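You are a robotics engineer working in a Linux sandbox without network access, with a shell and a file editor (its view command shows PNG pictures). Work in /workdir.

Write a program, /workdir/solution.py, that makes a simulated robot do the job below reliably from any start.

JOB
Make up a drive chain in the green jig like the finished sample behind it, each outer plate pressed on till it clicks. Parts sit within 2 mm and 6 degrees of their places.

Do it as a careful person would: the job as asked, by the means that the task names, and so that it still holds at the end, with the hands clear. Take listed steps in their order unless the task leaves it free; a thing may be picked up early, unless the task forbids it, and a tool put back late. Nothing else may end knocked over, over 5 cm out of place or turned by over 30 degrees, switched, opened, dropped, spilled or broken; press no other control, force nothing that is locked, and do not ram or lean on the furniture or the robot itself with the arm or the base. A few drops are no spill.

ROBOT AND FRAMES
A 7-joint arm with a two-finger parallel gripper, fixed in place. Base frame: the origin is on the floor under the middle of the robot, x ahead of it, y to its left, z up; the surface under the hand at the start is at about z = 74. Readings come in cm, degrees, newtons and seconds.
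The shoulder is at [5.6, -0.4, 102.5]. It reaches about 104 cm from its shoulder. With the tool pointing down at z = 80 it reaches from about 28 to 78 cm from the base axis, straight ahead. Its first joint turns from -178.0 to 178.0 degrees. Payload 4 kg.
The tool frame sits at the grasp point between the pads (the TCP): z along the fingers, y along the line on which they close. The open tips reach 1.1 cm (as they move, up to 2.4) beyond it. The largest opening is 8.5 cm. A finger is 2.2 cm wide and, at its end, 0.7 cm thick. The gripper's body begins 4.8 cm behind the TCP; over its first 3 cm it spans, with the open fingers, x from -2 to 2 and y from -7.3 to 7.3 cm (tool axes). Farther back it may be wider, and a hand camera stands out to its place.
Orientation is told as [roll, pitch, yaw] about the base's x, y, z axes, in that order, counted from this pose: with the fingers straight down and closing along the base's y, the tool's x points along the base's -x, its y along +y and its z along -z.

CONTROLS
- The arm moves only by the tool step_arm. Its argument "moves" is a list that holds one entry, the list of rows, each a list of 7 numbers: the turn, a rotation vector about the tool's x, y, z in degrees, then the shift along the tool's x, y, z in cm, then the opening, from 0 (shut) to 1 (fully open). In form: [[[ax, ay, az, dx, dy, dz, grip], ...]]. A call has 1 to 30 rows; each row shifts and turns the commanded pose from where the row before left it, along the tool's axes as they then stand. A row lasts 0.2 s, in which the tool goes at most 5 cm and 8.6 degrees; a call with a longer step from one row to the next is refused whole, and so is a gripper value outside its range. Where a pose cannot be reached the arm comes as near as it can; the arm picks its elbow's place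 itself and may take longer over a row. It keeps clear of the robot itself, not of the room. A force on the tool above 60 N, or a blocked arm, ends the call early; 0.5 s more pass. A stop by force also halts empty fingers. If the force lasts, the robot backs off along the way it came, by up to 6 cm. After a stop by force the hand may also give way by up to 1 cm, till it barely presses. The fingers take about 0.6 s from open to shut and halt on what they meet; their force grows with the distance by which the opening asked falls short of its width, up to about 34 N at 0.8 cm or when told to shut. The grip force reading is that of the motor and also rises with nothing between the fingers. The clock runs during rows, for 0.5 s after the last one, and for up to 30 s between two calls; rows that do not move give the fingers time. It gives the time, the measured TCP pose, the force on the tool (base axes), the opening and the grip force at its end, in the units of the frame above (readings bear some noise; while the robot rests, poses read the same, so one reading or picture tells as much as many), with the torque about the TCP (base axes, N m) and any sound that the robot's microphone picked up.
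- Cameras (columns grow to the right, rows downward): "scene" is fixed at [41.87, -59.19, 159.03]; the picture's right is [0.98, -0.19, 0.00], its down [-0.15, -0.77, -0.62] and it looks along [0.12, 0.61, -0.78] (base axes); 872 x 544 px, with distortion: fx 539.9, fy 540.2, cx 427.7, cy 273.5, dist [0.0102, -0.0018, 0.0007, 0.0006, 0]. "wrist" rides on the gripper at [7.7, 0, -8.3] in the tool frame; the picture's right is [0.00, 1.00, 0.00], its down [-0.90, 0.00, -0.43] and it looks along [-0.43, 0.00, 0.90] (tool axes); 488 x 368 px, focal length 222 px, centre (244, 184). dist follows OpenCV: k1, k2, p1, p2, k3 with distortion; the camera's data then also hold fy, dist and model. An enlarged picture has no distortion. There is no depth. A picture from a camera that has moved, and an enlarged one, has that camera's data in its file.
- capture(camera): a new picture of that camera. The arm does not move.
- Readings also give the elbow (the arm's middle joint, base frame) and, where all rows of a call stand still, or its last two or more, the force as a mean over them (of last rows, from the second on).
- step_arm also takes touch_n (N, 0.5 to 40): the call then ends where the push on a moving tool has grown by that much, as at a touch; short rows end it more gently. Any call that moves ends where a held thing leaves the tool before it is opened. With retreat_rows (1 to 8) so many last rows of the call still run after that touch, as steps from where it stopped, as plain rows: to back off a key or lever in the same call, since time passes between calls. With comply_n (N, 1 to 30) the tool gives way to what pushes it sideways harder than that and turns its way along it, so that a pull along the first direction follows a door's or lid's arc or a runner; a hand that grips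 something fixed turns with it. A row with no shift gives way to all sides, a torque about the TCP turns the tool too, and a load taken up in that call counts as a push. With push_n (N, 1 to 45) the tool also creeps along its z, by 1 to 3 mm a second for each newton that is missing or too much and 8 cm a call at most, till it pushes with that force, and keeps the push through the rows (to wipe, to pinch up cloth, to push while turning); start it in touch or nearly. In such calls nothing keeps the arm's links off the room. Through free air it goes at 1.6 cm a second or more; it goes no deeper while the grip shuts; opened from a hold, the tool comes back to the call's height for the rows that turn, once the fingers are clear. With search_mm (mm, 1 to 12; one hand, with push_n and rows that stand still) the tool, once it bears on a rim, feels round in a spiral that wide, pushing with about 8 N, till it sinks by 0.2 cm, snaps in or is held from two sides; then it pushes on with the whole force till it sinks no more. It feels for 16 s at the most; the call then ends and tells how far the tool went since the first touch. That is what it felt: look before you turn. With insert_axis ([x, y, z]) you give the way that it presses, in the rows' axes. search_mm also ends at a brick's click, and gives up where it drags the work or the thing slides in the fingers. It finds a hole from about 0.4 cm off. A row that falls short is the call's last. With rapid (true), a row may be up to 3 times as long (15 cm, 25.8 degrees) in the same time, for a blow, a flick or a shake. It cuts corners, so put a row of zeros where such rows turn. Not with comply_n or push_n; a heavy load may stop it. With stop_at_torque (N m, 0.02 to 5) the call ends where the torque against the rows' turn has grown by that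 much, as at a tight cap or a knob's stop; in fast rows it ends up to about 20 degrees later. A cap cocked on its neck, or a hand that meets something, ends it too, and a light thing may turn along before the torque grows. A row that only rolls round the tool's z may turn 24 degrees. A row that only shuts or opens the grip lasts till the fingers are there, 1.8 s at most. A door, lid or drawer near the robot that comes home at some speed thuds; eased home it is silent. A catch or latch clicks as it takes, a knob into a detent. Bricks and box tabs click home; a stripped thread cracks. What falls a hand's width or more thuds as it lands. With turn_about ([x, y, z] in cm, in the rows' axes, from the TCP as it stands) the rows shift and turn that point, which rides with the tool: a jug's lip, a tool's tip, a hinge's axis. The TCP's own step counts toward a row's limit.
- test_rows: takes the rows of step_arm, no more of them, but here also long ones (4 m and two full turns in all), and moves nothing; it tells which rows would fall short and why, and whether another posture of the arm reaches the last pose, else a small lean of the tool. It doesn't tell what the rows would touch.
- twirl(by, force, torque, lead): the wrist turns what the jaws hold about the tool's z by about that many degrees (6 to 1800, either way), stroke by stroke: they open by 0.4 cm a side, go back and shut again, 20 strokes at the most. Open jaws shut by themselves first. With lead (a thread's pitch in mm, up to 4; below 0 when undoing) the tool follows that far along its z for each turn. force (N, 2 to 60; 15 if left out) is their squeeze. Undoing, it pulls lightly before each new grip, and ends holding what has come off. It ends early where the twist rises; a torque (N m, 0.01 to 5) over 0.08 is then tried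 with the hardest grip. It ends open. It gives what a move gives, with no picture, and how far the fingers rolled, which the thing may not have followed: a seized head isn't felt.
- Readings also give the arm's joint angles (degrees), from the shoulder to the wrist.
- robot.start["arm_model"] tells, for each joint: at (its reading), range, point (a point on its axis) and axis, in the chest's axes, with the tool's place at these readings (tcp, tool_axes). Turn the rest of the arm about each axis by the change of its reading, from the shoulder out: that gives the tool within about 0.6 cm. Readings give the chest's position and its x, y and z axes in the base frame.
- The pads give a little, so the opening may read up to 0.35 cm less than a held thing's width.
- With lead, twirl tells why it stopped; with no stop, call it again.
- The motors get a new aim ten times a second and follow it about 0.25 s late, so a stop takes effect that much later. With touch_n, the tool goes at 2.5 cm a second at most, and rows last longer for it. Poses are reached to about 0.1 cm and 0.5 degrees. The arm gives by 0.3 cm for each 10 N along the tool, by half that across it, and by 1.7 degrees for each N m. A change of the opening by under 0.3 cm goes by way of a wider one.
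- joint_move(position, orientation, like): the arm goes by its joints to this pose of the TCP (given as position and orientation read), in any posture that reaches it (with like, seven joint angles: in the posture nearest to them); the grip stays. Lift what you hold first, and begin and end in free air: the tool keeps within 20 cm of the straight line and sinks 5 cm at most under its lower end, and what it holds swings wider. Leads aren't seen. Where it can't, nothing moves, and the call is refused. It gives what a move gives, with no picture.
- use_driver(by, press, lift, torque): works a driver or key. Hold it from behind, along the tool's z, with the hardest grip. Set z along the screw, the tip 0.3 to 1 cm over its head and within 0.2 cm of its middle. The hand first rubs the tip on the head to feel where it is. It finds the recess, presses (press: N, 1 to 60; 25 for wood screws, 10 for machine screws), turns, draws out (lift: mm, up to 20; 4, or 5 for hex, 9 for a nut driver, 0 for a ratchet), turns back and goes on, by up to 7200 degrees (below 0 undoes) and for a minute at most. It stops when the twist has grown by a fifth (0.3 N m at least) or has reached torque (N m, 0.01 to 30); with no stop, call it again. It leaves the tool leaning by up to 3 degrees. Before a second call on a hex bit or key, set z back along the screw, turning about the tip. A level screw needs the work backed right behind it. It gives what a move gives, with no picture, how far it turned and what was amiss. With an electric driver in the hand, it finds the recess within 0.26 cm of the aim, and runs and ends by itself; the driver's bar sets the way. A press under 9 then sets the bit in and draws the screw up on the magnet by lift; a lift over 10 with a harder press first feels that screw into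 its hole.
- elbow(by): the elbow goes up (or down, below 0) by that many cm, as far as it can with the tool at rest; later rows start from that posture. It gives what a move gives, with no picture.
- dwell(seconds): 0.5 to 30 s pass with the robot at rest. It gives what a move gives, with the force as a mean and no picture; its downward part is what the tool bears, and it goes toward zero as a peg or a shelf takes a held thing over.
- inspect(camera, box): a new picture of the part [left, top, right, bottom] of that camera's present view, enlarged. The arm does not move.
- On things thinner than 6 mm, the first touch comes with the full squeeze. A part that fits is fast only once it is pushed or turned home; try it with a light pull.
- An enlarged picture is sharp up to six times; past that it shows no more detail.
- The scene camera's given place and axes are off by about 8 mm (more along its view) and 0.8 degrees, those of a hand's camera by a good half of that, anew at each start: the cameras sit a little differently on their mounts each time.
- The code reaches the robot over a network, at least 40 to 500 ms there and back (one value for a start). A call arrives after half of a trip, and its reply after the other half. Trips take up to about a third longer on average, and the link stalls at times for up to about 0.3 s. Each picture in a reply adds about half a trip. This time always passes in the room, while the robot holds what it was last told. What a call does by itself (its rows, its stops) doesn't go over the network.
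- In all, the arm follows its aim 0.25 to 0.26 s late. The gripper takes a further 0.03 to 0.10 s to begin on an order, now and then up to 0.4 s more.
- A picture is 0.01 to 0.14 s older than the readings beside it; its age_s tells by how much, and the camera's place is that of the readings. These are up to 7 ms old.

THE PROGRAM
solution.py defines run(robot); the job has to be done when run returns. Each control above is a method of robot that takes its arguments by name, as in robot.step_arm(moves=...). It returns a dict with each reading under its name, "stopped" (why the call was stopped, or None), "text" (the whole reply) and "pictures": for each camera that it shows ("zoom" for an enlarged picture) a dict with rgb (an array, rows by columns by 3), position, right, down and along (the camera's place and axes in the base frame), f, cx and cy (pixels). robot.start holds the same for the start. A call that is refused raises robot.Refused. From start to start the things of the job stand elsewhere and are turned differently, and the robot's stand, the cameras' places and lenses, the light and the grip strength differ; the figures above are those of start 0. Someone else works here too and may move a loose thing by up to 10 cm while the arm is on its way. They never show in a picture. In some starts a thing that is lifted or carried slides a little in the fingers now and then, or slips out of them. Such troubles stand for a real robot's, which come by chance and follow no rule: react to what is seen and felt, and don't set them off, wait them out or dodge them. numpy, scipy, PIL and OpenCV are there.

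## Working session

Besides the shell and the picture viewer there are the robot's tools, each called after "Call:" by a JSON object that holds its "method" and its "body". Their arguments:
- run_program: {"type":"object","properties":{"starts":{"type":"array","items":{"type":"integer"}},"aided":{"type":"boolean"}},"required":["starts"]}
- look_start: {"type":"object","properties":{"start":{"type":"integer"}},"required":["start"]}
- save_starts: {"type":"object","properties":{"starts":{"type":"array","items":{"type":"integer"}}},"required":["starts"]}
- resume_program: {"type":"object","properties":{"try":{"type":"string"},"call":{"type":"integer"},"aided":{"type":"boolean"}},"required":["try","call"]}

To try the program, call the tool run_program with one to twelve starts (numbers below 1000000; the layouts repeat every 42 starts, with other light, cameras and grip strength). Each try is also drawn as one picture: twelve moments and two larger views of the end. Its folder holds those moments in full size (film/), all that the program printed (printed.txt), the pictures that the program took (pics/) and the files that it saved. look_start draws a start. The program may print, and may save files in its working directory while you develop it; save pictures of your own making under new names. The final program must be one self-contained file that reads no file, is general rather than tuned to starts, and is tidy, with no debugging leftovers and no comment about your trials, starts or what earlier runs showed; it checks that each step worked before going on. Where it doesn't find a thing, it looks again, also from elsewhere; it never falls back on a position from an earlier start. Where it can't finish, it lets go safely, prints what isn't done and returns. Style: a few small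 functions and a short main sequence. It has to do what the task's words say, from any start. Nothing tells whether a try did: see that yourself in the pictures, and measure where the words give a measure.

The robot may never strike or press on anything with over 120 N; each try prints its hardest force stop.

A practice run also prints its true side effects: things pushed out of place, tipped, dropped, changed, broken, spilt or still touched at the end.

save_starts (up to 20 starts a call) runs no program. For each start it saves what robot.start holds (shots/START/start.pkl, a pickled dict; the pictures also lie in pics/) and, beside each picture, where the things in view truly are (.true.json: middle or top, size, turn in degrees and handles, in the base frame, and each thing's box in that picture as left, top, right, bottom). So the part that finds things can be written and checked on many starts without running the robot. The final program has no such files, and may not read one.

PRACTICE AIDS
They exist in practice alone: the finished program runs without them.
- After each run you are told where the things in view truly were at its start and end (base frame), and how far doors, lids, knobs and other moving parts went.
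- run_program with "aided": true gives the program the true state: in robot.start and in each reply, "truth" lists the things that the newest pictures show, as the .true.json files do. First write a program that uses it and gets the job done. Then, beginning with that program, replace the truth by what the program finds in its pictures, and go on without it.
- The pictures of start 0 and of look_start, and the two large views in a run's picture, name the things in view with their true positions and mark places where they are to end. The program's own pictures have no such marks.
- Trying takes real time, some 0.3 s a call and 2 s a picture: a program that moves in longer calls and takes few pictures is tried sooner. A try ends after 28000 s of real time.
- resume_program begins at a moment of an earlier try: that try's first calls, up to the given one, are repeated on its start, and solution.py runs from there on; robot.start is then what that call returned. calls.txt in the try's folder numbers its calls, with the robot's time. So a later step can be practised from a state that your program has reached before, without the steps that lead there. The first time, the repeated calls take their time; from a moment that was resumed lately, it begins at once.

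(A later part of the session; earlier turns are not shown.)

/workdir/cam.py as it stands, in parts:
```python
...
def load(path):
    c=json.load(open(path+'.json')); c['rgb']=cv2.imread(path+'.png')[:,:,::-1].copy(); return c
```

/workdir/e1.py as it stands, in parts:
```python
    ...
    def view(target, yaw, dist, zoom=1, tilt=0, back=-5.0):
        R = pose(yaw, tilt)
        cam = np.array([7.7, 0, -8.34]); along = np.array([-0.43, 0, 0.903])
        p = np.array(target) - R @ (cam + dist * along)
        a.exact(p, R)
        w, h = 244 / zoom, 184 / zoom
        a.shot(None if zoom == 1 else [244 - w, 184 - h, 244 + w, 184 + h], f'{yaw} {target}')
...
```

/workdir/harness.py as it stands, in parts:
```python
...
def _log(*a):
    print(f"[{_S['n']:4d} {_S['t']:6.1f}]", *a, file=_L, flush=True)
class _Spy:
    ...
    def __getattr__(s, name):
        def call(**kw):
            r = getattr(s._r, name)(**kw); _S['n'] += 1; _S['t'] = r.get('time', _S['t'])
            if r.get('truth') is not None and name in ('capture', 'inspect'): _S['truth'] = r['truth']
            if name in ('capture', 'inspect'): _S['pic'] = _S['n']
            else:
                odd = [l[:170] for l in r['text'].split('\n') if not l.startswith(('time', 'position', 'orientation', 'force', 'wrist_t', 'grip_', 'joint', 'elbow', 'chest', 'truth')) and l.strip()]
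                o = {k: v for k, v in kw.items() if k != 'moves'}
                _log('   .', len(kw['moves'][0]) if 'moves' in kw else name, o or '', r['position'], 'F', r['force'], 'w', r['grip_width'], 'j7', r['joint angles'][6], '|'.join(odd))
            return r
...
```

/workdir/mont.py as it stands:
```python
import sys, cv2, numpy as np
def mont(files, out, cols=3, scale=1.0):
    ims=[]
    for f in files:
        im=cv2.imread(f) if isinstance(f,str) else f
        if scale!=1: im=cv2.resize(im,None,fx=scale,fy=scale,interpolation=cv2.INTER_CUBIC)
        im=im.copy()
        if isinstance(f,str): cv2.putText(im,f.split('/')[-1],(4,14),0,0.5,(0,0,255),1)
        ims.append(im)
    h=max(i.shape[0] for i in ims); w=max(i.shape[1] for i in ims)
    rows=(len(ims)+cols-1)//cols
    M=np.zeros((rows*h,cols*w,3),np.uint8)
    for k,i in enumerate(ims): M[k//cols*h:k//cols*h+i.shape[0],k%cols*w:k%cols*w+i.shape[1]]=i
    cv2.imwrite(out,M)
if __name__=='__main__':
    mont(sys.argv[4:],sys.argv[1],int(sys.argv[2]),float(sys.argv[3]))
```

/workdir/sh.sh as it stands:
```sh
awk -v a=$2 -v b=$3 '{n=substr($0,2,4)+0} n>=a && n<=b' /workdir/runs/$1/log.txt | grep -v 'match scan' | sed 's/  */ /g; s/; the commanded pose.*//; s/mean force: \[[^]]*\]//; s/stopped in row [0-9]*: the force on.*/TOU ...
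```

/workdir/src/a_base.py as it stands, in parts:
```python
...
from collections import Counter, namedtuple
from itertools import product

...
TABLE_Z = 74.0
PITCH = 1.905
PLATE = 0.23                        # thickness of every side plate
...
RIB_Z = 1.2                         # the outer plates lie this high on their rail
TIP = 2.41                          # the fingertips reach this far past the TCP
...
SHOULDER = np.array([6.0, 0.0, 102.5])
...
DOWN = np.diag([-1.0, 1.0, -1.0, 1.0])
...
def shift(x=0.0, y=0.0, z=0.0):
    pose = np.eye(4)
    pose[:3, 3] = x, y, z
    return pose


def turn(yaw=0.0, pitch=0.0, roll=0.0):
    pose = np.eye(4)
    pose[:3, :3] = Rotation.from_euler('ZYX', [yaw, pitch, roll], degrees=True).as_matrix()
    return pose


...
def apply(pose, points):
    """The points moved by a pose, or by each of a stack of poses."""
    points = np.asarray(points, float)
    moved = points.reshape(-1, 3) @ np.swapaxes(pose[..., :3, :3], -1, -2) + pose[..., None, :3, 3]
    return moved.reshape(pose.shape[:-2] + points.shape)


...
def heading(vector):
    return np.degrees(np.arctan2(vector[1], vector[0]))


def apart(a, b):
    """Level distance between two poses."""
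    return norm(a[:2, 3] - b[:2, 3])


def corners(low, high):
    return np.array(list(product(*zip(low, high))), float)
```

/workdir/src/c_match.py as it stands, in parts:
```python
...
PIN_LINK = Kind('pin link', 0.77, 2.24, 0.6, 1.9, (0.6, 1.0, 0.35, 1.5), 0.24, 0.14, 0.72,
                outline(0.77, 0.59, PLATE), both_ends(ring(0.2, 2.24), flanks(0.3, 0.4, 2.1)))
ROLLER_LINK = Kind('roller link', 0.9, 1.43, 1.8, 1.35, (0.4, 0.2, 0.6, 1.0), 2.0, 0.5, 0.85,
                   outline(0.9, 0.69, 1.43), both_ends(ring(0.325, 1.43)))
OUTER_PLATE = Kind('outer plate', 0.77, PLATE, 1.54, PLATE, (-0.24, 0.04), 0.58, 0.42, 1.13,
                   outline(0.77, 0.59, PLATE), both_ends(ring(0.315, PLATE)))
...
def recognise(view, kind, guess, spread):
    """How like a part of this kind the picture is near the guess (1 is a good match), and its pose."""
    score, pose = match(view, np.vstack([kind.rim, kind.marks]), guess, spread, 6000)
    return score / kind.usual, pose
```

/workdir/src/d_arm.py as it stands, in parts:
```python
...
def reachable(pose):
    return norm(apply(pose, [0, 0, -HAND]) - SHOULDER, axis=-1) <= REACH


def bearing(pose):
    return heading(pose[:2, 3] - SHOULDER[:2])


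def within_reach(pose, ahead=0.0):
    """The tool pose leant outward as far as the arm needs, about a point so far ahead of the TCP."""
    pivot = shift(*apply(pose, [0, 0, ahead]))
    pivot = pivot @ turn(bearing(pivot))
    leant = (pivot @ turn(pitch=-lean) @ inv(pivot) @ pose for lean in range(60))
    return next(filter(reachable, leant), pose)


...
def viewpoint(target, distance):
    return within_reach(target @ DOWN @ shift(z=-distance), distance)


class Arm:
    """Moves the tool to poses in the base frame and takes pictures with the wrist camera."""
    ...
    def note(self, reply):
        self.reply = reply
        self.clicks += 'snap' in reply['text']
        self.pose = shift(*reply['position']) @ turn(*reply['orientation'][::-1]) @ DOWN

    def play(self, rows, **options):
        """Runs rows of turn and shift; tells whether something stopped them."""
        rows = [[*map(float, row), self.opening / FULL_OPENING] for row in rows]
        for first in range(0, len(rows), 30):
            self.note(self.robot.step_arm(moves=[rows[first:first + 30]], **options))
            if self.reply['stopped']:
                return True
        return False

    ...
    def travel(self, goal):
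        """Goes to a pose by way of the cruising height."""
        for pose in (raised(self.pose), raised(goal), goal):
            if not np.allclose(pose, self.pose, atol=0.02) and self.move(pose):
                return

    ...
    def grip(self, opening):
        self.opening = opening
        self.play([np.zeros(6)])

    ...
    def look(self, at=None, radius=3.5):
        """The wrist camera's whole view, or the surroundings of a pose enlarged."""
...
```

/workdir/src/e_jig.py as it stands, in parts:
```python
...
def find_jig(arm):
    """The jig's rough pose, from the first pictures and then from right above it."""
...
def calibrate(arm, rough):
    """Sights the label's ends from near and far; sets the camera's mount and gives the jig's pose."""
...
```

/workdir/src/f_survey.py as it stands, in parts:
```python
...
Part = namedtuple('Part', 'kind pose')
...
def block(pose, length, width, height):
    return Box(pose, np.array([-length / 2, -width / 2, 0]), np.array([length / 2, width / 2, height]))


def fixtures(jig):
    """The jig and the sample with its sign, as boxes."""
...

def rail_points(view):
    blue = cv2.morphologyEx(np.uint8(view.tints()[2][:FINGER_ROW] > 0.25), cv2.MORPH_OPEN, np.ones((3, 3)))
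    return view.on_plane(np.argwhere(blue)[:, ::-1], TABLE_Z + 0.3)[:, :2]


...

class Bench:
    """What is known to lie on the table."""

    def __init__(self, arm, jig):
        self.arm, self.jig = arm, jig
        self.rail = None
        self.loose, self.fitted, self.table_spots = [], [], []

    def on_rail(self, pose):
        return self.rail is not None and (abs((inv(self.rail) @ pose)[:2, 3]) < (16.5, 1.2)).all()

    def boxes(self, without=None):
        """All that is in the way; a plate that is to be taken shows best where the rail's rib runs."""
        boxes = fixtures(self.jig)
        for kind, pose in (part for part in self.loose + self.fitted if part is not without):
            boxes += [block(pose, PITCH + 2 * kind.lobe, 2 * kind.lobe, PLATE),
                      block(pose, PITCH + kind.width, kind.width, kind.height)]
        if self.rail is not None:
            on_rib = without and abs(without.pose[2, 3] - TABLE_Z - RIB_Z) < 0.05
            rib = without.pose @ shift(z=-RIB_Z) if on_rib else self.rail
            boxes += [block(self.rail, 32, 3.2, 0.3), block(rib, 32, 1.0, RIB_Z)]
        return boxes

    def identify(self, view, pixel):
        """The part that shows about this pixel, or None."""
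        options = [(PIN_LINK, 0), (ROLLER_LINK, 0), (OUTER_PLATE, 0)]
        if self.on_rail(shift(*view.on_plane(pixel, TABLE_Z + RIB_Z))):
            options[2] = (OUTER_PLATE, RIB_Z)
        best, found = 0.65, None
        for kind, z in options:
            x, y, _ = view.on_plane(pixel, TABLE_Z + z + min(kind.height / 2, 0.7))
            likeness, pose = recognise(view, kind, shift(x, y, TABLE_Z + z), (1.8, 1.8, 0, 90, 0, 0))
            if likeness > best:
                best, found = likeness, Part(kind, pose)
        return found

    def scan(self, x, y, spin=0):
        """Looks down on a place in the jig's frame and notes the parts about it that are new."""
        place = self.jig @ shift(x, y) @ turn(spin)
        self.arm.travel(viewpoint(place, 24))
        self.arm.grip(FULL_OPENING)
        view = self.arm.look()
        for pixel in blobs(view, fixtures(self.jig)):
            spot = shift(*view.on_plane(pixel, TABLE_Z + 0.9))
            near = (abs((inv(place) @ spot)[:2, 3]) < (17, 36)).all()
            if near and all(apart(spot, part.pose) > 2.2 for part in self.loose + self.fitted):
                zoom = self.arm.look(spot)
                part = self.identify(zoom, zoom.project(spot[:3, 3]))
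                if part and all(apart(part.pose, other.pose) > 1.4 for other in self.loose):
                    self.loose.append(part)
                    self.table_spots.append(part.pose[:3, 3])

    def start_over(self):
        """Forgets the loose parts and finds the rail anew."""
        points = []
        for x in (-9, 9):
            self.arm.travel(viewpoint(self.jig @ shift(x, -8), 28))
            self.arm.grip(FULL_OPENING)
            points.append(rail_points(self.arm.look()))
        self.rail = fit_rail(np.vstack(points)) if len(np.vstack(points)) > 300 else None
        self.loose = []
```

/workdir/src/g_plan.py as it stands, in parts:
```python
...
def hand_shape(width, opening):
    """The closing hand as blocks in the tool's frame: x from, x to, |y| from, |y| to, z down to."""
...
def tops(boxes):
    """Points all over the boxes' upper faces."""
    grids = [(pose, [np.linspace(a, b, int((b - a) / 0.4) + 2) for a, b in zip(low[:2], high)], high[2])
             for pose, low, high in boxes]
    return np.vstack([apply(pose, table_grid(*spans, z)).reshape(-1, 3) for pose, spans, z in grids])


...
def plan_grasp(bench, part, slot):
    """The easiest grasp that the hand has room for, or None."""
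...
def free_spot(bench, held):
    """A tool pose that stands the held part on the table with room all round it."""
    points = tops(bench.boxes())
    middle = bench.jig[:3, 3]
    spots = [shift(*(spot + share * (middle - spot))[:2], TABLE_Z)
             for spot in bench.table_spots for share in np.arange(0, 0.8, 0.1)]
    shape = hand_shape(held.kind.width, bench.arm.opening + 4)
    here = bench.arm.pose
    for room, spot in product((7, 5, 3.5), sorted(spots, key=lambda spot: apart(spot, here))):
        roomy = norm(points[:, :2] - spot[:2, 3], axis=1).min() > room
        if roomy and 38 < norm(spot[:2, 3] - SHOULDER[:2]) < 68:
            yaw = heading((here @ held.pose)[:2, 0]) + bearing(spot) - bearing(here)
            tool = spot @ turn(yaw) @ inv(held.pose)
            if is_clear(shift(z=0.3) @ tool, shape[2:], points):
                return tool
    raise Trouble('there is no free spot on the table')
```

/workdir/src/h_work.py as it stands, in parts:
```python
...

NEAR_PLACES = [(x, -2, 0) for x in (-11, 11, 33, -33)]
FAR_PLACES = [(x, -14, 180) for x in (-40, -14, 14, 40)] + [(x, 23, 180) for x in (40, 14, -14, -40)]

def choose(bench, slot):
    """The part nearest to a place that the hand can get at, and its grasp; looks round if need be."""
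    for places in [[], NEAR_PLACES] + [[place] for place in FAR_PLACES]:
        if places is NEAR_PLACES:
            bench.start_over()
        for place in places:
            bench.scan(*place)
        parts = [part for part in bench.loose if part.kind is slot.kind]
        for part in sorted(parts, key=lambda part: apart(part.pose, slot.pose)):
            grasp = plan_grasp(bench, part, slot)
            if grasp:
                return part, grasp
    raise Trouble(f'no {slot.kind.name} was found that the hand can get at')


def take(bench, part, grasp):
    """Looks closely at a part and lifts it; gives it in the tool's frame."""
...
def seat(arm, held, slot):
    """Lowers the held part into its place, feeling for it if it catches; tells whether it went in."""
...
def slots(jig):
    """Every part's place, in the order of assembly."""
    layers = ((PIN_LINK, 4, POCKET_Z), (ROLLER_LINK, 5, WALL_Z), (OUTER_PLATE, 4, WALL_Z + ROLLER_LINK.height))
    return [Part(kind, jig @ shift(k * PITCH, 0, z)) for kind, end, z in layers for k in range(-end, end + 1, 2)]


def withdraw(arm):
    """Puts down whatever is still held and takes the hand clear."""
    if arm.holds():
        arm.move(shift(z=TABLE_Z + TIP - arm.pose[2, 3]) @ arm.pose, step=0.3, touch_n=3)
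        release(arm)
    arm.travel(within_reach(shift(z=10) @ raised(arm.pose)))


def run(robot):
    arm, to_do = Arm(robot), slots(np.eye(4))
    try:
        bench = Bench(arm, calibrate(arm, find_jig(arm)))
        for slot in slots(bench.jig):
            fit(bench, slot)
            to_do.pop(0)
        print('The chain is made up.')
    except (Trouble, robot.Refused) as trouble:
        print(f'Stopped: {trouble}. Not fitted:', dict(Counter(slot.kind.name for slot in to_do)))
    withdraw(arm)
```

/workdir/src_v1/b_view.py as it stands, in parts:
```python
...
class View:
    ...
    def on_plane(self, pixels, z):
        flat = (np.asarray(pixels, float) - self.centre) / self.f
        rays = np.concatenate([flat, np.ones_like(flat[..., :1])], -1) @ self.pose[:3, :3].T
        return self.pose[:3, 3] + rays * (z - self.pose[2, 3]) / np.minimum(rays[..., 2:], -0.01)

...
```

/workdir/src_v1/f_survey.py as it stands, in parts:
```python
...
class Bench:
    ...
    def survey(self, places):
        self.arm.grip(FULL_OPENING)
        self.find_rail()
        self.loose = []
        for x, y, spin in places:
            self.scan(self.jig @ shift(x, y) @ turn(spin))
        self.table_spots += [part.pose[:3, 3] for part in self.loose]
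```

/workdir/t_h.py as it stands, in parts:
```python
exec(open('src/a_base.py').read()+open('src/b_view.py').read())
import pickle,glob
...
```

```bash
cd /workdir && head -c 700 runs/013_start55/calls.txt; echo; sh sh.sh 013_start55 56 78 130 | grep -v "^.*scan" | head -20; cat > t12.py <<'EOF'
from dev import *
for k in range(40):
    s=pickle.load(open(f'shots/{k}/start.pkl','rb')); print(k,np.round(s['joint angles']).astype(int).tolist(),np.round(s['position']).astype(int).tolist(),end=' | ' if k%2==0 else '\n')
EOF
python3 t12.py; ls runs/013_start47/pics | grep wrist.png | head -5 | tr '\n' ' '; F=$(ls runs/013_start47/pics/*wrist.png | sed -n 3,4p); python3 mont.py m.png 3 1 $F $(ls runs/013_start59/film/*.png | tail -1)
```

```text
1 5.3 s step_arm
2 6.1 s step_arm
3 6.2 s capture
4 8.0 s step_arm
5 8.8 s step_arm
6 8.8 s inspect
7 9.4 s inspect
8 11.8 s step_arm
9 12.6 s step_arm
10 12.7 s inspect
11 14.0 s step_arm
12 15.8 s step_arm
13 16.6 s step_arm
14 16.6 s inspect
15 17.3 s inspect
16 19.6 s step_arm
17 20.4 s step_arm
18 20.4 s inspect
19 21.8 s step_arm
20 27.0 s step_arm
21 27.7 s step_arm
22 27.8 s inspect
23 28.4 s inspect
24 30.7 s step_arm
25 31.5 s step_arm
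26 31.6 s inspect
27 32.9 s step_arm
28 34.7 s step_arm
29 35.5 s step_arm
30 35.5 s inspect
31 36.2 s inspect
32 38.6 s step_arm
33 39.4 s step_arm
34 39.4 s inspect
35 41.1 s step_arm
36 46.2 s step_arm
37 47.0 s step_arm
38 47.8 s step_arm
39 47.9
[ 56 76.3] . 8 [61.95, -3.89, 98.0] F [0.7, 0.6, -0.2] w 8.53 j7 56.4 
[ 57 77.1] . 1 [61.93, -4.04, 98.08] F [0.1, 0.0, -1.0] w 8.53 j7 56.3 
[ 58 77.8] . 1 [61.93, -4.06, 98.03] F [0.7, -0.6, -0.3] w 8.53 j7 56.3 
[ 70 105.0] . 8 [61.75, -26.44, 98.2] F [1.5, 0.5, -0.1] w 8.53 j7 86.7 
[ 71 105.8] . 1 [61.96, -25.83, 97.98] F [0.0, 0.2, 0.4] w 8.53 j7 86.2 
[ 72 106.5] . 1 [61.96, -25.84, 97.98] F [0.0, 0.2, 0.1] w 8.53 j7 86.3 
[ 75 112.6] . 22 [61.41, 23.92, 97.86] F [-0.3, -0.1, 0.1] w 8.53 j7 35.7 out of reach, approached as far as the arm can: row 17 (
[ 76 113.4] . 6 [61.36, 23.98, 97.93] F [-0.4, -0.2, -0.7] w 8.53 j7 35.6 out of reach, approached as far as the arm can: row 1 (r
[ 77 114.2] . 1 [61.36, 23.96, 97.92] F [0.7, 0.0, 0.4] w 8.53 j7 35.6 

0 [-46, 44, -96, 89, 44, 95, 133] [46, 2, 106] | 1 [0, 27, 35, 75, -15, 82, -146] [51, -18, 105]
2 [71, 6, 0, 92, 0, 82, 109] [17, 33, 109] | 3 [-36, 23, -63, 86, 20, 83, 152] [46, 5, 107]
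4 [34, 26, -6, 70, 3, 84, 140] [45, 30, 106] | 5 [2, 19, -38, 94, 12, 71, 138] [41, 20, 101]
6 [-37, 27, -63, 91, 24, 78, 150] [47, 4, 103] | 7 [-23, 18, -54, 84, 14, 86, 149] [44, 11, 110]
8 [16, 27, -24, 72, 11, 83, 141] [48, 25, 105] | 9 [118, -44, 81, 92, 44, 95, 144] [46, -6, 106]
10 [28, 24, -16, 84, 7, 73, 136] [43, 29, 101] | 11 [13, 15, -26, 85, 7, 81, 140] [40, 22, 107]
12 [17, 24, -23, 72, 9, 85, 142] [46, 24, 108] | 13 [9, 15, 35, 93, -9, 75, -152] [44, -12, 104]
14 [-40, 20, 4, 87, -2, 73, -135] [39, -30, 102] | 15 [-25, 24, -63, 90, 22, 79, 140] [44, 13, 104]
16 [54, 35, 93, 87, -35, 94, -143] [47, 1, 108] | 17 [-3, 11, -40, 92, 7, 80, 142] [38, 18, 108]
18 [-32, 26, -73, 82, 25, 90, 141] [45, 10, 110] | 19 [38, 14, -7, 81, 2, 84, 135] [36, 28, 109]
20 [-55, 17, 21, 79, -6, 85, -104] [21, -41, 109] | 21 [-1, 14, 36, 84, -8, 84, -143] [42, -19, 109]
22 [9, 19, 30, 82, -10, 81, -159] [49, -9, 106] | 23 [0, 13, -35, 98, 8, 72, 143] [38, 18, 103]
24 [-26, 24, -59, 84, 20, 84, 147] [46, 10, 107] | 25 [0, 25, 42, 79, -16, 82, -139] [48, -21, 105]
26 [18, 15, -22, 101, 6, 65, 138] [37, 22, 99] | 27 [-16, 23, -51, 95, 19, 71, 141] [44, 14, 101]
28 [-24, 25, -62, 92, 22, 77, 139] [44, 13, 103] | 29 [2, 28, 40, 79, -18, 79, -142] [51, -18, 102]
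30 [-18, 27, 29, 75, -13, 81, -134] [46, -28, 104] | 31 [-92, 19, 20, 79, -6, 84, -69] [-6, -43, 108]
32 [7, 29, 42, 79, -19, 79, -144] [52, -16, 102] | 33 [17, 19, 40, 91, -13, 74, -156] [48, -8, 102]
34 [-1, 14, 36, 85, -8, 84, -142] [42, -19, 109] | 35 [-18, 25, -51, 92, 20, 72, 144] [46, 12, 100]
36 [-2, 12, 20, 85, -4, 84, -157] [44, -12, 109] | 37 [-31, 36, -66, 77, 33, 87, 148] [53, 4, 104]
38 [-3, 19, -38, 92, 12, 73, 143] [43, 18, 102] | 39 [-39, 14, 4, 84, -1, 82, -136] [37, -28, 108]
000_wrist.png 004_wrist.png 046_wrist.png 050_wrist.png 055_wrist.png 
```

View /workdir/m.png

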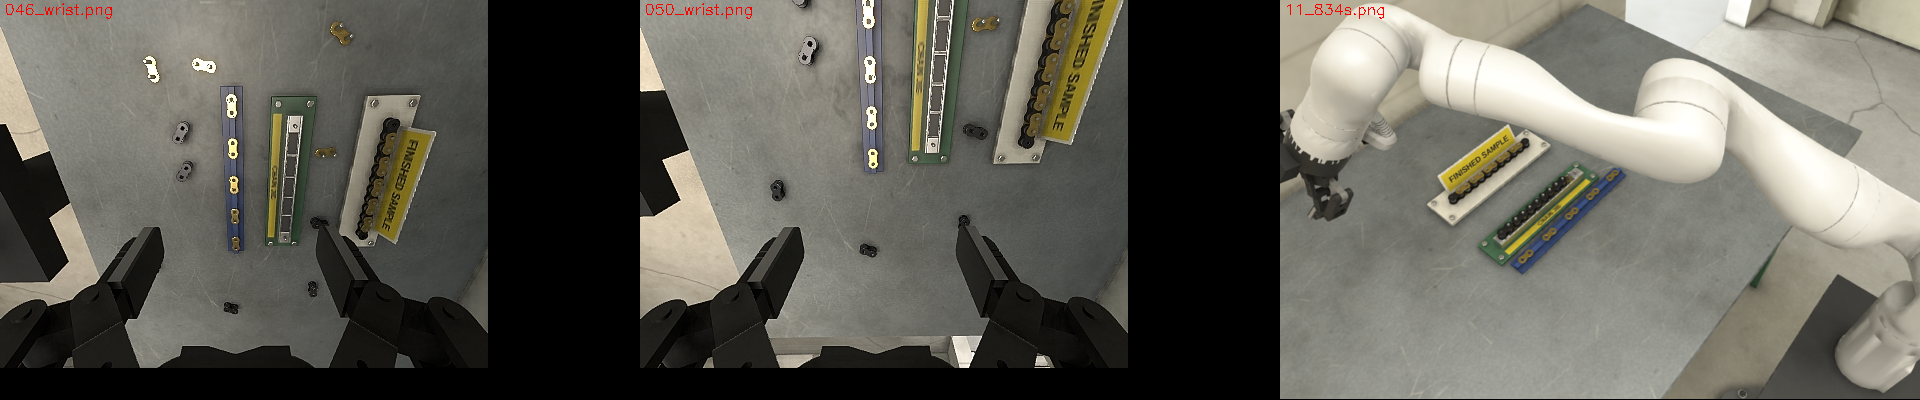

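```bash
cd /workdir && sh sh.sh 013_start55 0 46 100 | grep " \. " | sed 's/F \[[^]]*\]//; s/w 8.5.//' | awk 'NR%2==1' | head -16; for s in 59 64; do grep -n "NOTE carry" -B9 runs/013_start$s/log.txt | sed 's/  */ /g' | cut -c1-150; done; grep "match scan\|< scan" runs/013_start33/log.txt | sed 's/  */ /g' | cut -c1-170 | tail -14
```

```text
[ 1 5.3] . 12 [61.99, 8.33, 95.98]   j7 56.3 
[ 4 8.0] . 1 [61.49, 7.84, 95.89]   j7 55.7 
[ 8 11.8] . 6 [61.48, -4.34, 84.72]   j7 62.7 
[ 11 14.0] . 1 [61.64, -4.34, 84.44]   j7 62.9 
[ 13 16.6] . 1 [53.49, 7.81, 92.73]   j7 49.3 
[ 17 20.4] . 1 [61.4, 19.72, 83.82]   j7 42.2 
[ 20 27.0] . 23 [61.5, 7.68, 95.86]   j7 -115.5 
[ 24 30.7] . 6 [61.55, -3.91, 84.37]   j7 -107.3 
[ 27 32.9] . 1 [61.45, -4.35, 84.49]   j7 -107.5 
[ 29 35.5] . 1 [53.34, 7.76, 92.77]   j7 -119.7 
[ 33 39.4] . 1 [61.45, 19.66, 83.84]   j7 -134.3 
[ 36 46.2] . 23 [55.92, 15.83, 102.01]   j7 32.9 
[ 38 47.8] . 1 [55.86, 16.09, 101.91]   j7 32.9 
[ 41 50.7] . 1 [55.88, -1.96, 101.94]   j7 48.5 
[ 44 53.7] . 8 [61.89, 18.05, 97.83]   j7 39.5 
[ 46 55.3] . 1 [61.9, 17.94, 98.06]   j7 39.8 
[ 334 468.3] match scan outer plate 1.13 off [-0.1 -0.01 0. 81.22 0. 0. ] at [55.48 20.29 75.2 81.22] TRUE d[ 0.02 -0.09 -0.02] yaw -99.0 tilt 0 z [75.2, 75.4]
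[ 335 468.3] match scan outer plate 1.13 off [-0.04 -0.13 0. 81.06 0. 0. ] at [54.48 13.78 75.2 81.06] TRUE d[-0.08 -0.08 -0.02] yaw -99.0 tilt 0 z [75.2, 75.4]
[ 336 468.3] < scan o o o o o 
[ 340 478.0] < scan o o o o o 
[ 344 485.0] < scan o o o o o 
[ 348 492.4] < scan o o o o o 
[ 354 496.6] < scan o o o o o 
[ 360 506.5] match scan roller link 0.81 off [-0.32 0.05 0. 12.61 0. 0. ] at [85. 16.46 74. 12.61] TRUE d[ 0.1 -0.06 -0.02] yaw 12.0 tilt 0 z [74.0, 75.4]
[ 364 506.5] < scan o o o o o r 
[ 371 525.2] < scan o o o o o r 
[ 375 538.0] < scan o o o o o r 
[ 380 543.4] < scan o o o o o r 
[ 387 551.6] < scan o o o o o r 
[ 391 563.6] < scan o o o o o r 
```

```bash
cd /workdir && for s in 59 64; do grep -n "slipped" -B7 runs/013_start$s/log.txt | sed 's/  */ /g; s/; the commanded.*//' | cut -c1-150; done; cat > t13.py <<'EOF'
from dev import *
jig=shift(64,27.05,74)@turn(-90); part=shift(85.05,16.43,74)@turn(12.3)
P=tops(fixtures(jig)); P=P[norm(P-part[:3,3],axis=1)<20]
def clearance(tool,shape):
    if not reachable(tool): return -9
    x,y,z=apply(inv(tool),P).T; c=9
    for x0,x1,y0,y1,z1 in shape:
        if apply(tool, corners((x0, -y1, z1), (x1, y1, z1)))[:, 2].min()<74.03: return -9
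        c=min(c,np.max([x0 - x, x - x1, y0 - abs(y), abs(y) - y1, z - z1], axis=0).min())
    return c
out=[]; kind=ROLLER_LINK
for spin,lean,lift,lobe,roll in product(range(0,360,5),range(-60,61,5),(0.2,0.6),(0,-1,1),(0,-12,12)):
    along, across = abs(np.cos(np.radians(spin))), abs(np.sin(np.radians(spin)))
    slope, deep = np.tan(np.radians(abs(lean))), kind.pinch - lift
    near = -deep * slope; far = min(deep / max(slope, 1e-6), 2.2 * np.hypot(1, slope) + near)
    if far - near < max(0.8, 1.7 * along * (lobe == 0)) or lobe and across > 0.72: continue
    side = 1 if lean < 0 else -1
    tool=part@shift(lobe*PITCH/2)@turn(spin)@shift(-side*(near+far)/2,0,lift+(roll!=0)*0.3)@turn(pitch=lean)@turn(roll=roll)@DOWN@shift(-side*1.1,0,-TIP)
    c=clearance(tool,hand_shape(1.8,1.8+PITCH*across*(lobe==0)+0.9))
    if c>0: out.append((round(c,2),spin,lean,lift,lobe,roll))
out.sort(reverse=True); print(len(out)); print([o for o in out if o[-1]==0][:14]); print([o for o in out if o[-1]!=0][:14])
EOF
OMP_NUM_THREADS=1 timeout 500 python3 t13.py | sed 's/np.float64//g'
```

```text
415-[ 322 584.4] . 1 [56.72, -18.5, 76.8] F [0.3, -0.4, -1.2] w 1.8 j7 3.8 mean force: [0.37, 0.07, -0.11]
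416-[ 323 586.0] . 3 [56.77, -18.58, 77.83] F [-0.2, -0.4, -0.3] w 1.8 j7 3.8 
417-[ 324 587.2] . 1 [56.68, -18.58, 80.26] F [-0.6, 0.2, -1.4] w 1.8 j7 3.8 
418-[ 324 587.2] < take cost 0.1 held [ 0.03 0. 2.77 -0. 0. 180. ]
419-[ 324 587.2] > seat roller link roller link
420-[ 325 588.5] . 2 [56.72, -18.55, 84.51] F [-0.8, 0.6, -0.1] w 0.0 j7 3.7 
421-[ 326 589.7] . 14 [56.76, -18.52, 84.48] F [-0.1, 0.0, 0.7] w 0.0 j7 3.7 stopped in row 1: the held thing left the tool
422:[ 326 589.7] NOTE seat Mishap a part slipped out of the fingers
194-[ 170 256.1] . 1 [69.47, 23.54, 76.98] F [0.3, 0.0, -1.4] w 0.59 j7 -69.7 mean force: [0.42, -0.07, 0.67]
195-[ 171 257.1] . 2 [69.48, 23.45, 78.05] F [-0.7, 0.2, -0.8] w 0.59 j7 -69.6 
196-[ 172 258.0] . 1 [69.36, 23.45, 80.45] F [-0.8, 0.0, -1.2] w 0.59 j7 -69.5 
197-[ 172 258.0] < take cost 0.4 held [ 0.04 0. 2.93 -0. 0. 180. ]
198-[ 172 258.0] > seat pin link pin link
199-[ 173 259.0] . 2 [69.36, 23.49, 84.57] F [-0.7, -0.3, -0.2] w 0.01 j7 -69.3 
200-[ 174 260.0] . 18 [69.44, 23.08, 84.55] F [-0.3, -1.1, -0.7] w 0.01 j7 -67.1 stopped in row 2: the held thing left the tool
201:[ 174 260.0] NOTE seat Mishap a part slipped out of the fingers
--
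250-[ 209 315.4] . 1 [50.59, 34.22, 77.04] F [-0.5, -0.7, 0.7] w 0.58 j7 -41.9 mean force: [0.29, -0.02, 0.56]
251-[ 210 316.7] . 3 [50.62, 34.19, 78.02] F [0.0, 0.9, -0.5] w 0.58 j7 -41.7 
252-[ 211 317.5] . 1 [50.7, 34.31, 80.39] F [-0.4, 0.3, -0.7] w 0.58 j7 -41.4 
253-[ 211 317.5] < take cost 0.3 held [ 0.04 0. 2.97 -0. 0. 180. ]
254-[ 211 317.5] > seat pin link pin link
255-[ 212 318.7] . 2 [50.52, 34.31, 84.57] F [-0.7, 0.5, -1.7] w 0.58 j7 -40.9 
256-[ 213 320.8] . 14 [59.06, 17.77, 84.67] F [1.5, -2.7, 0.3] w 0.0 j7 10.9 stopped in row 8: the held thing left the tool
257:[ 213 320.8] NOTE seat Mishap a part slipped out of the fingers
135
[((0.12), 355, -40, 0.2, -1, 0), ((0.12), 355, -45, 0.6, -1, 0), ((0.12), 175, 45, 0.6, -1, 0), ((0.12), 175, 40, 0.2, -1, 0), ((0.1), 350, -40, 0.2, -1, 0), ((0.1), 170, 40, 0.2, -1, 0), ((0.08), 350, -45, 0.6, -1, 0), ((0.08), 180, 45, 0.6, -1, 0), ((0.08), 170, 45, 0.6, -1, 0), ((0.08), 0, -45, 0.6, -1, 0), ((0.07), 225, 45, 0.2, 1, 0), ((0.07), 45, -45, 0.2, 1, 0), ((0.06), 350, -45, 0.2, -1, 0), ((0.06), 225, 50, 0.6, 1, 0)]
[((0.31), 220, 60, 0.6, 1, -12), ((0.29), 220, 55, 0.2, 1, -12), ((0.28), 225, 45, 0.6, -1, -12), ((0.28), 220, 40, 0.6, -1, -12), ((0.28), 45, -45, 0.6, -1, 12), ((0.28), 40, -40, 0.6, -1, 12), ((0.25), 225, 50, 0.6, -1, -12), ((0.25), 220, 45, 0.6, -1, -12), ((0.25), 40, -45, 0.6, -1, 12), ((0.24), 210, 45, 0.6, -1, -12), ((0.24), 180, 45, 0.2, -1, -12), ((0.24), 30, -45, 0.6, -1, 12), ((0.24), 0, -45, 0.2, -1, 12), ((0.23), 225, 55, 0.6, -1, -12)]
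```

```bash
cd /workdir && sh sh.sh 013_start59 326 345 220 | grep -v " \. " | head; grep "match scan" runs/013_start59/log.txt | awk '{n=substr($0,2,4)+0} n>326 && n<345' | sed 's/  */ /g' | cut -c1-200 | head -5;  grep -c . runs/013_start59/calls.txt; python3 - <<'EOF'
import glob,json,os
for f in sorted(glob.glob('/workdir/runs/013_start59/pics/*wrist.json'))[-16:]:
    print(os.path.basename(f),json.load(open(f))['position'],end='; ')
EOF
```

```text
[ 326 589.7] NOTE seat Mishap a part slipped out of the fingers
[ 326 589.7] > scan
[ 333 596.5] < scan o o o o o r NOTE odd roller link [56.9, -18.1, 74.9] yaw -19.0 tilt 90
[ 333 596.5] > try_fitting roller link
[ 333 596.5] > choose roller link
[ 333 596.5] > take roller link
[ 337 611.7] match take roller link 0.86 off [-0.01 0.02 0. 0.05 0. 0. ] at [ 65.51 -23.22 74. 47.8 ] TRUE d[-0.01 0.02 -0.02] yaw -133.0 tilt 0 z [74.0, 75.4]
[ 344 622.9] < take cost 0.3 held [ 0.03 0. 2.84 -0. 0. 180. ]
[ 344 622.9] > seat roller link roller link

446
248_wrist.json [53.72, 27.36, 106.32]; 375_wrist.json [56.76, -10.82, 106.35]; 404_wrist.json [60.99, 28.71, 110.32]; 408_wrist.json [60.92, 10.63, 110.29]; 412_wrist.json [66.94, 30.63, 106.29]; 418_wrist.json [67.09, 8.62, 106.4]; 428_wrist.json [66.95, -13.33, 106.29]; 433_wrist.json [62.84, 49.64, 106.73]; 438_wrist.json [53.13, 42.25, 105.77]; 442_wrist.json [54.98, 18.36, 106.35]; 452_wrist.json [54.97, -9.67, 106.36]; 466_wrist.json [54.95, -35.69, 106.41]; 472_wrist.json [79.71, -31.84, 104.74]; 477_wrist.json [81.39, -9.55, 104.73]; 485_wrist.json [79.97, 14.7, 102.84]; 496_wrist.json [77.16, 35.3, 98.63]; 
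```

```bash
cd /workdir && cat > t12.py <<'EOF'
from dev import *
print({str(pickle.load(open(f'shots/{k}/start.pkl','rb'))['arm_model']['range']) for k in range(40)})
EOF
python3 t12.py; grep "^\[  75" runs/013_start55/log.txt | cut -c60-300; python3 mont.py m.png 3 0.8 runs/013_start55/film/0[0-2]*.png
```

```text
{'[[-175.0, 175.0], [-126.0, 126.0], [-175.0, 175.0], [2.0, 145.0], [-175.0, 175.0], [-117.0, 117.0], [-175.0, 175.0]]'}
 0.1] w 8.53 j7 35.7 out of reach, approached as far as the arm can: row 17 (row 17: joint 1 at its end (1 is at the shoulder); short by 0.7 cm and 0.0 degrees)
```

View /workdir/m.png

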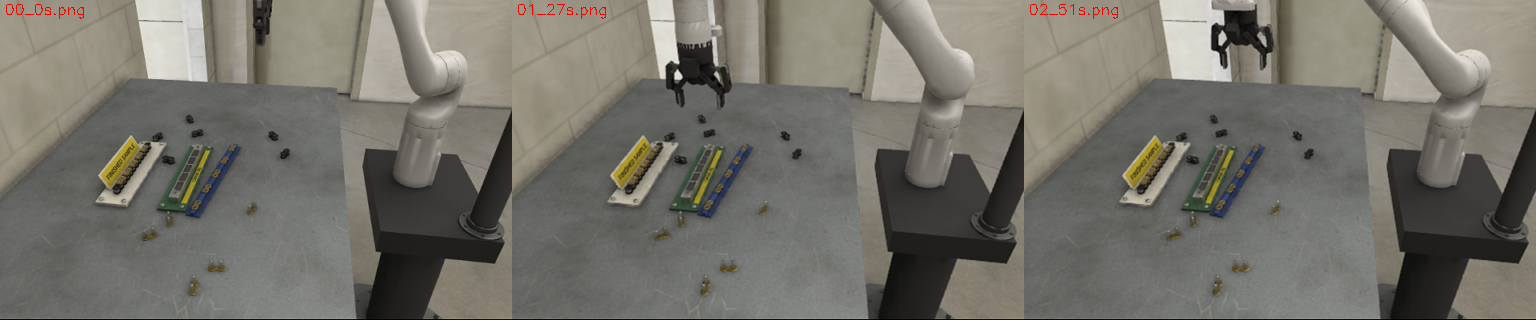

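Call:
{"method": "save_starts", "body": {"starts": [55,59,47,97,139]}}

```text
shots/55: start.pkl, pics/000_scene.true.json, pics/000_wrist.true.json
shots/59: start.pkl, pics/000_scene.true.json, pics/000_wrist.true.json
shots/47: start.pkl, pics/000_scene.true.json, pics/000_wrist.true.json
shots/97: start.pkl, pics/000_scene.true.json, pics/000_wrist.true.json
shots/139: start.pkl, pics/000_scene.true.json, pics/000_wrist.true.json
```

```bash
cd /workdir && python3 - <<'EOF'
import pickle,numpy as np
for k in (13,55,97,139,17,59,5,47):
    s=pickle.load(open(f'shots/{k}/start.pkl','rb')); print(k,s['joint angles'],s['position'],s['elbow'],s['arm_model']['range'][0],s['pictures']['scene']['position'])
EOF
```

```text
13 [9.1, 14.8, 35.4, 92.9, -8.8, 75.1, -152.3] [44.28, -12.41, 103.95] [17.19, 1.14, 143.27] [-175.0, 175.0] [ 60.62  69.81 156.47]
55 [120.4, -43.6, 78.2, 87.2, 43.3, 100.1, 142.9] [45.72, -5.1, 108.38] [21.31, -23.94, 133.27] [-175.0, 175.0] [ 33.88  86.44 134.58]
97 [38.2, 22.5, -8.1, 86.7, 3.3, 71.0, 133.3] [38.87, 31.6, 100.23] [18.78, 9.49, 141.28] [-175.0, 175.0] [ 77.27 -34.34 164.59]
139 [6.5, 12.6, 28.3, 90.2, -6.0, 78.8, -157.7] [44.21, -10.64, 106.35] [15.37, 0.28, 143.5] [-175.0, 175.0] [ 86.65  75.51 137.17]
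17 [-3.0, 10.9, -40.1, 91.6, 7.1, 80.1, 142.2] [37.57, 18.46, 107.6] [13.6, -1.2, 143.66] [-175.0, 175.0] [ 83.9   76.12 152.15]
59 [-24.3, 35.6, -54.0, 79.8, 28.6, 78.9, 150.1] [54.08, 5.33, 100.3] [27.46, -10.49, 137.14] [-175.0, 175.0] [ 18.79  53.63 160.22]
5 [1.5, 19.1, -37.7, 93.8, 12.2, 71.3, 138.4] [41.25, 20.01, 101.48] [19.37, -0.24, 142.21] [-175.0, 175.0] [ 78.39  63.28 157.49]
47 [-19.1, 23.0, -62.3, 84.4, 20.3, 84.8, 136.9] [43.17, 15.84, 107.88] [20.49, -5.89, 141.25] [-175.0, 175.0] [100.32  37.7  162.21]
```

```bash
cd /workdir && python3 - <<'EOF'
def sub(f,a,b):
    s=open(f).read(); assert a in s,(f,a); open(f,'w').write(s.replace(a,b))
sub('src/d_arm.py','''    def play(self, rows''','''    def unwind(self):
        """Brings the elbow up and the last joint to where it has room both ways."""
        angle = float(bearing(self.pose))
        position = apply(shift(*SHOULDER) @ turn(angle), [45, 0, 2]).tolist()
        self.note(self.robot.joint_move(position=position, orientation=[0, 0, angle - 90],
                                        like=[angle, 25, 0, 80, 0, 75, 90]))

    def play(self, rows''')
s=open('src/f_survey.py').read()
a=s.index('def rail_points'); b=s.index('class Bench'); s=s[:a]+s[b:]
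a=s.index('    def on_rail'); b=s.index('    def scan')
s=s[:a]+'''    def boxes(self, without=None):
        """All that is in the hand's way."""
        boxes = fixtures(self.jig)
        for kind, pose in (part for part in self.loose + self.fitted if part is not without):
            boxes += [block(pose, PITCH + 2 * kind.lobe, 2 * kind.lobe, PLATE),
                      block(pose, PITCH + kind.width, kind.width, kind.height)]
        plates = [pose for kind, pose in self.first_seen if kind is OUTER_PLATE and pose[2, 3] > TABLE_Z + 1]
        for a, b in combinations(plates, 2):
            rail = shift(*(a + b)[:2, 3] / 2, TABLE_Z) @ turn(heading((a - b)[:2, 3]))
            boxes += [block(rail, apart(a, b) + 5.6, 3.2, 0.3), block(rail, apart(a, b) + 5.6, 1.0, RIB_Z)]
        return boxes

'''+s[b:]
s=s.replace('''class Bench:''','''def identify(view, pixel):
    """The part that lies about this pixel, on the table or on the rail, or None."""
    best, found = 0.65, None
    for kind, z in ((PIN_LINK, 0), (ROLLER_LINK, 0), (OUTER_PLATE, 0), (OUTER_PLATE, RIB_Z)):
        x, y, _ = view.on_plane(pixel, TABLE_Z + z + min(kind.height / 2, 0.7))
        likeness, pose = recognise(view, kind, shift(x, y, TABLE_Z + z), (1.8, 1.8, 0, 90, 0, 0))
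        if likeness > best:
            best, found = likeness, Part(kind, pose)
    return found


class Bench:''')
s=s.replace('''        self.rail = None
        self.loose, self.fitted, self.table_spots = [], [], []
''','''        self.loose, self.fitted, self.first_seen = [], [], []
''').replace('self.identify(','identify(').replace("                    self.table_spots.append(part.pose[:3, 3])\n","")
s=s[:s.index('    def start_over')]+'''    def survey(self):
        """Looks over the whole table anew."""
        self.loose = []
        for x in (-11, 11, 33, -33):
            self.scan(x, -2)
        self.first_seen = self.first_seen or list(self.loose)
'''
open('src/f_survey.py','w').write(s)
sub('src/a_base.py','import product','import combinations, product')
sub('src/g_plan.py','''    spots = [shift(*(spot + share * (middle - spot))[:2], TABLE_Z)
             for spot in bench.table_spots for share in np.arange(0, 0.8, 0.1)]''','''    spots = [shift(*(pose[:3, 3] + share * (middle - pose[:3, 3]))[:2], TABLE_Z)
             for _, pose in bench.first_seen for share in np.arange(0, 0.8, 0.1)]''')
sub('src/h_work.py','''NEAR_PLACES = [(x, -2, 0) for x in (-11, 11, 33, -33)]
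''','')
sub('src/h_work.py','''    for places in [[], NEAR_PLACES] + [[place] for place in FAR_PLACES]:
        if places is NEAR_PLACES:
            bench.start_over()
        for place in places:
            bench.scan(*place)
''','''    for look_round in [lambda: None, bench.survey] + [partial(bench.scan, *place) for place in FAR_PLACES]:
        look_round()
''')
sub('src/a_base.py','from itertools','from functools import partial\nfrom itertools')
sub('src/h_work.py','''        bench = Bench(arm''','''        arm.unwind()
        bench = Bench(arm''')
sub('harness.py',"'j7', r['joint angles'][6],","'j7', '/'.join(str(round(r['joint angles'][i])) for i in (0, 2, 6)),")
EOF
cat > exp_drop.py <<'EOF'

def _run(robot):
    arm = Arm(robot); arm.unwind()
    bench = Bench(arm, calibrate(arm, find_jig(arm))); bench.survey()
    rnd = np.random.default_rng(int(abs(robot.start['position'][0]) * 100)); out = []
    S = slots(bench.jig); jig = bench.jig
    def pic(v): return dict(rgb=v.rgb.astype(np.uint8), pose=v.pose, f=v.f, centre=v.centre)
    plates = [p for p in bench.loose if p.kind is OUTER_PLATE]
    ry = np.mean([(inv(jig) @ p.pose)[1, 3] for p in plates])
    todo = [S[0], S[5], S[1], S[6], S[11], S[12], S[13], S[14], S[15], S[2], S[7], S[3], S[8]]
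    for i, slot in enumerate(todo):
        try:
            parts = [(p, plan_grasp(bench, p, slot)) for p in bench.loose if p.kind is slot.kind]
            part, grasp = min((p for p in parts if p[1]), key=lambda p: p[1].cost)
            held = take(bench, part, grasp)
            if i < 4 and i % 2 == 0 or i == 1 and False:
                if seat(arm, held, slot): bench.fitted.append(slot); continue
            if slot.kind is OUTER_PLATE:
                x, y = (inv(jig) @ part.pose)[:2, 3]; y += rnd.choice([0, 0, 0.5, 1, 3, -y - 1.5]); h = rnd.uniform(3, 8)
            else:
                x, y, h = rnd.uniform(-14, 14), rnd.choice([ry + rnd.uniform(-2, 2), rnd.uniform(-4, 2), ry - 8]), rnd.uniform(5, 8)
            goal = jig @ shift(x, y, max(h, 6.5 if y > -5 else 0)) @ turn(rnd.uniform(-25, 25) if slot.kind is OUTER_PLATE else rnd.uniform(-60, 60), *rnd.uniform(-14, 14, 2)) @ inv(held.pose)
            arm.travel(within_reach(goal)); place = shift(*apply(arm.pose, [0, 0, TIP])[:2], TABLE_Z) @ jig @ inv(shift(*jig[:3, 3])) if False else jig @ shift(x, y)
            arm.grip(3.5); views = []
            for spin, dy in ((0, 0), (180, 0)):
                arm.travel(viewpoint(place @ turn(spin), 14)); arm.grip(8.5)
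                views.append(pic(arm.look(place @ shift(z=1), 6)))
            out.append(dict(kind=slot.kind.name, place=place, views=views, truth=_S['truth'], jig=jig, fitted=[(p.kind.name, p.pose) for p in bench.fitted], first=[(p.kind.name, p.pose) for p in bench.first_seen]))
            _pk.dump(out, open('drops.pkl', 'wb'))
        except (Mishap, Trouble, ValueError) as e:
            _log('NOTE exp', e)
    withdraw(arm)
EOF
sh build.sh "harness.py exp_drop.py"
```

```text
878 solution.py
```

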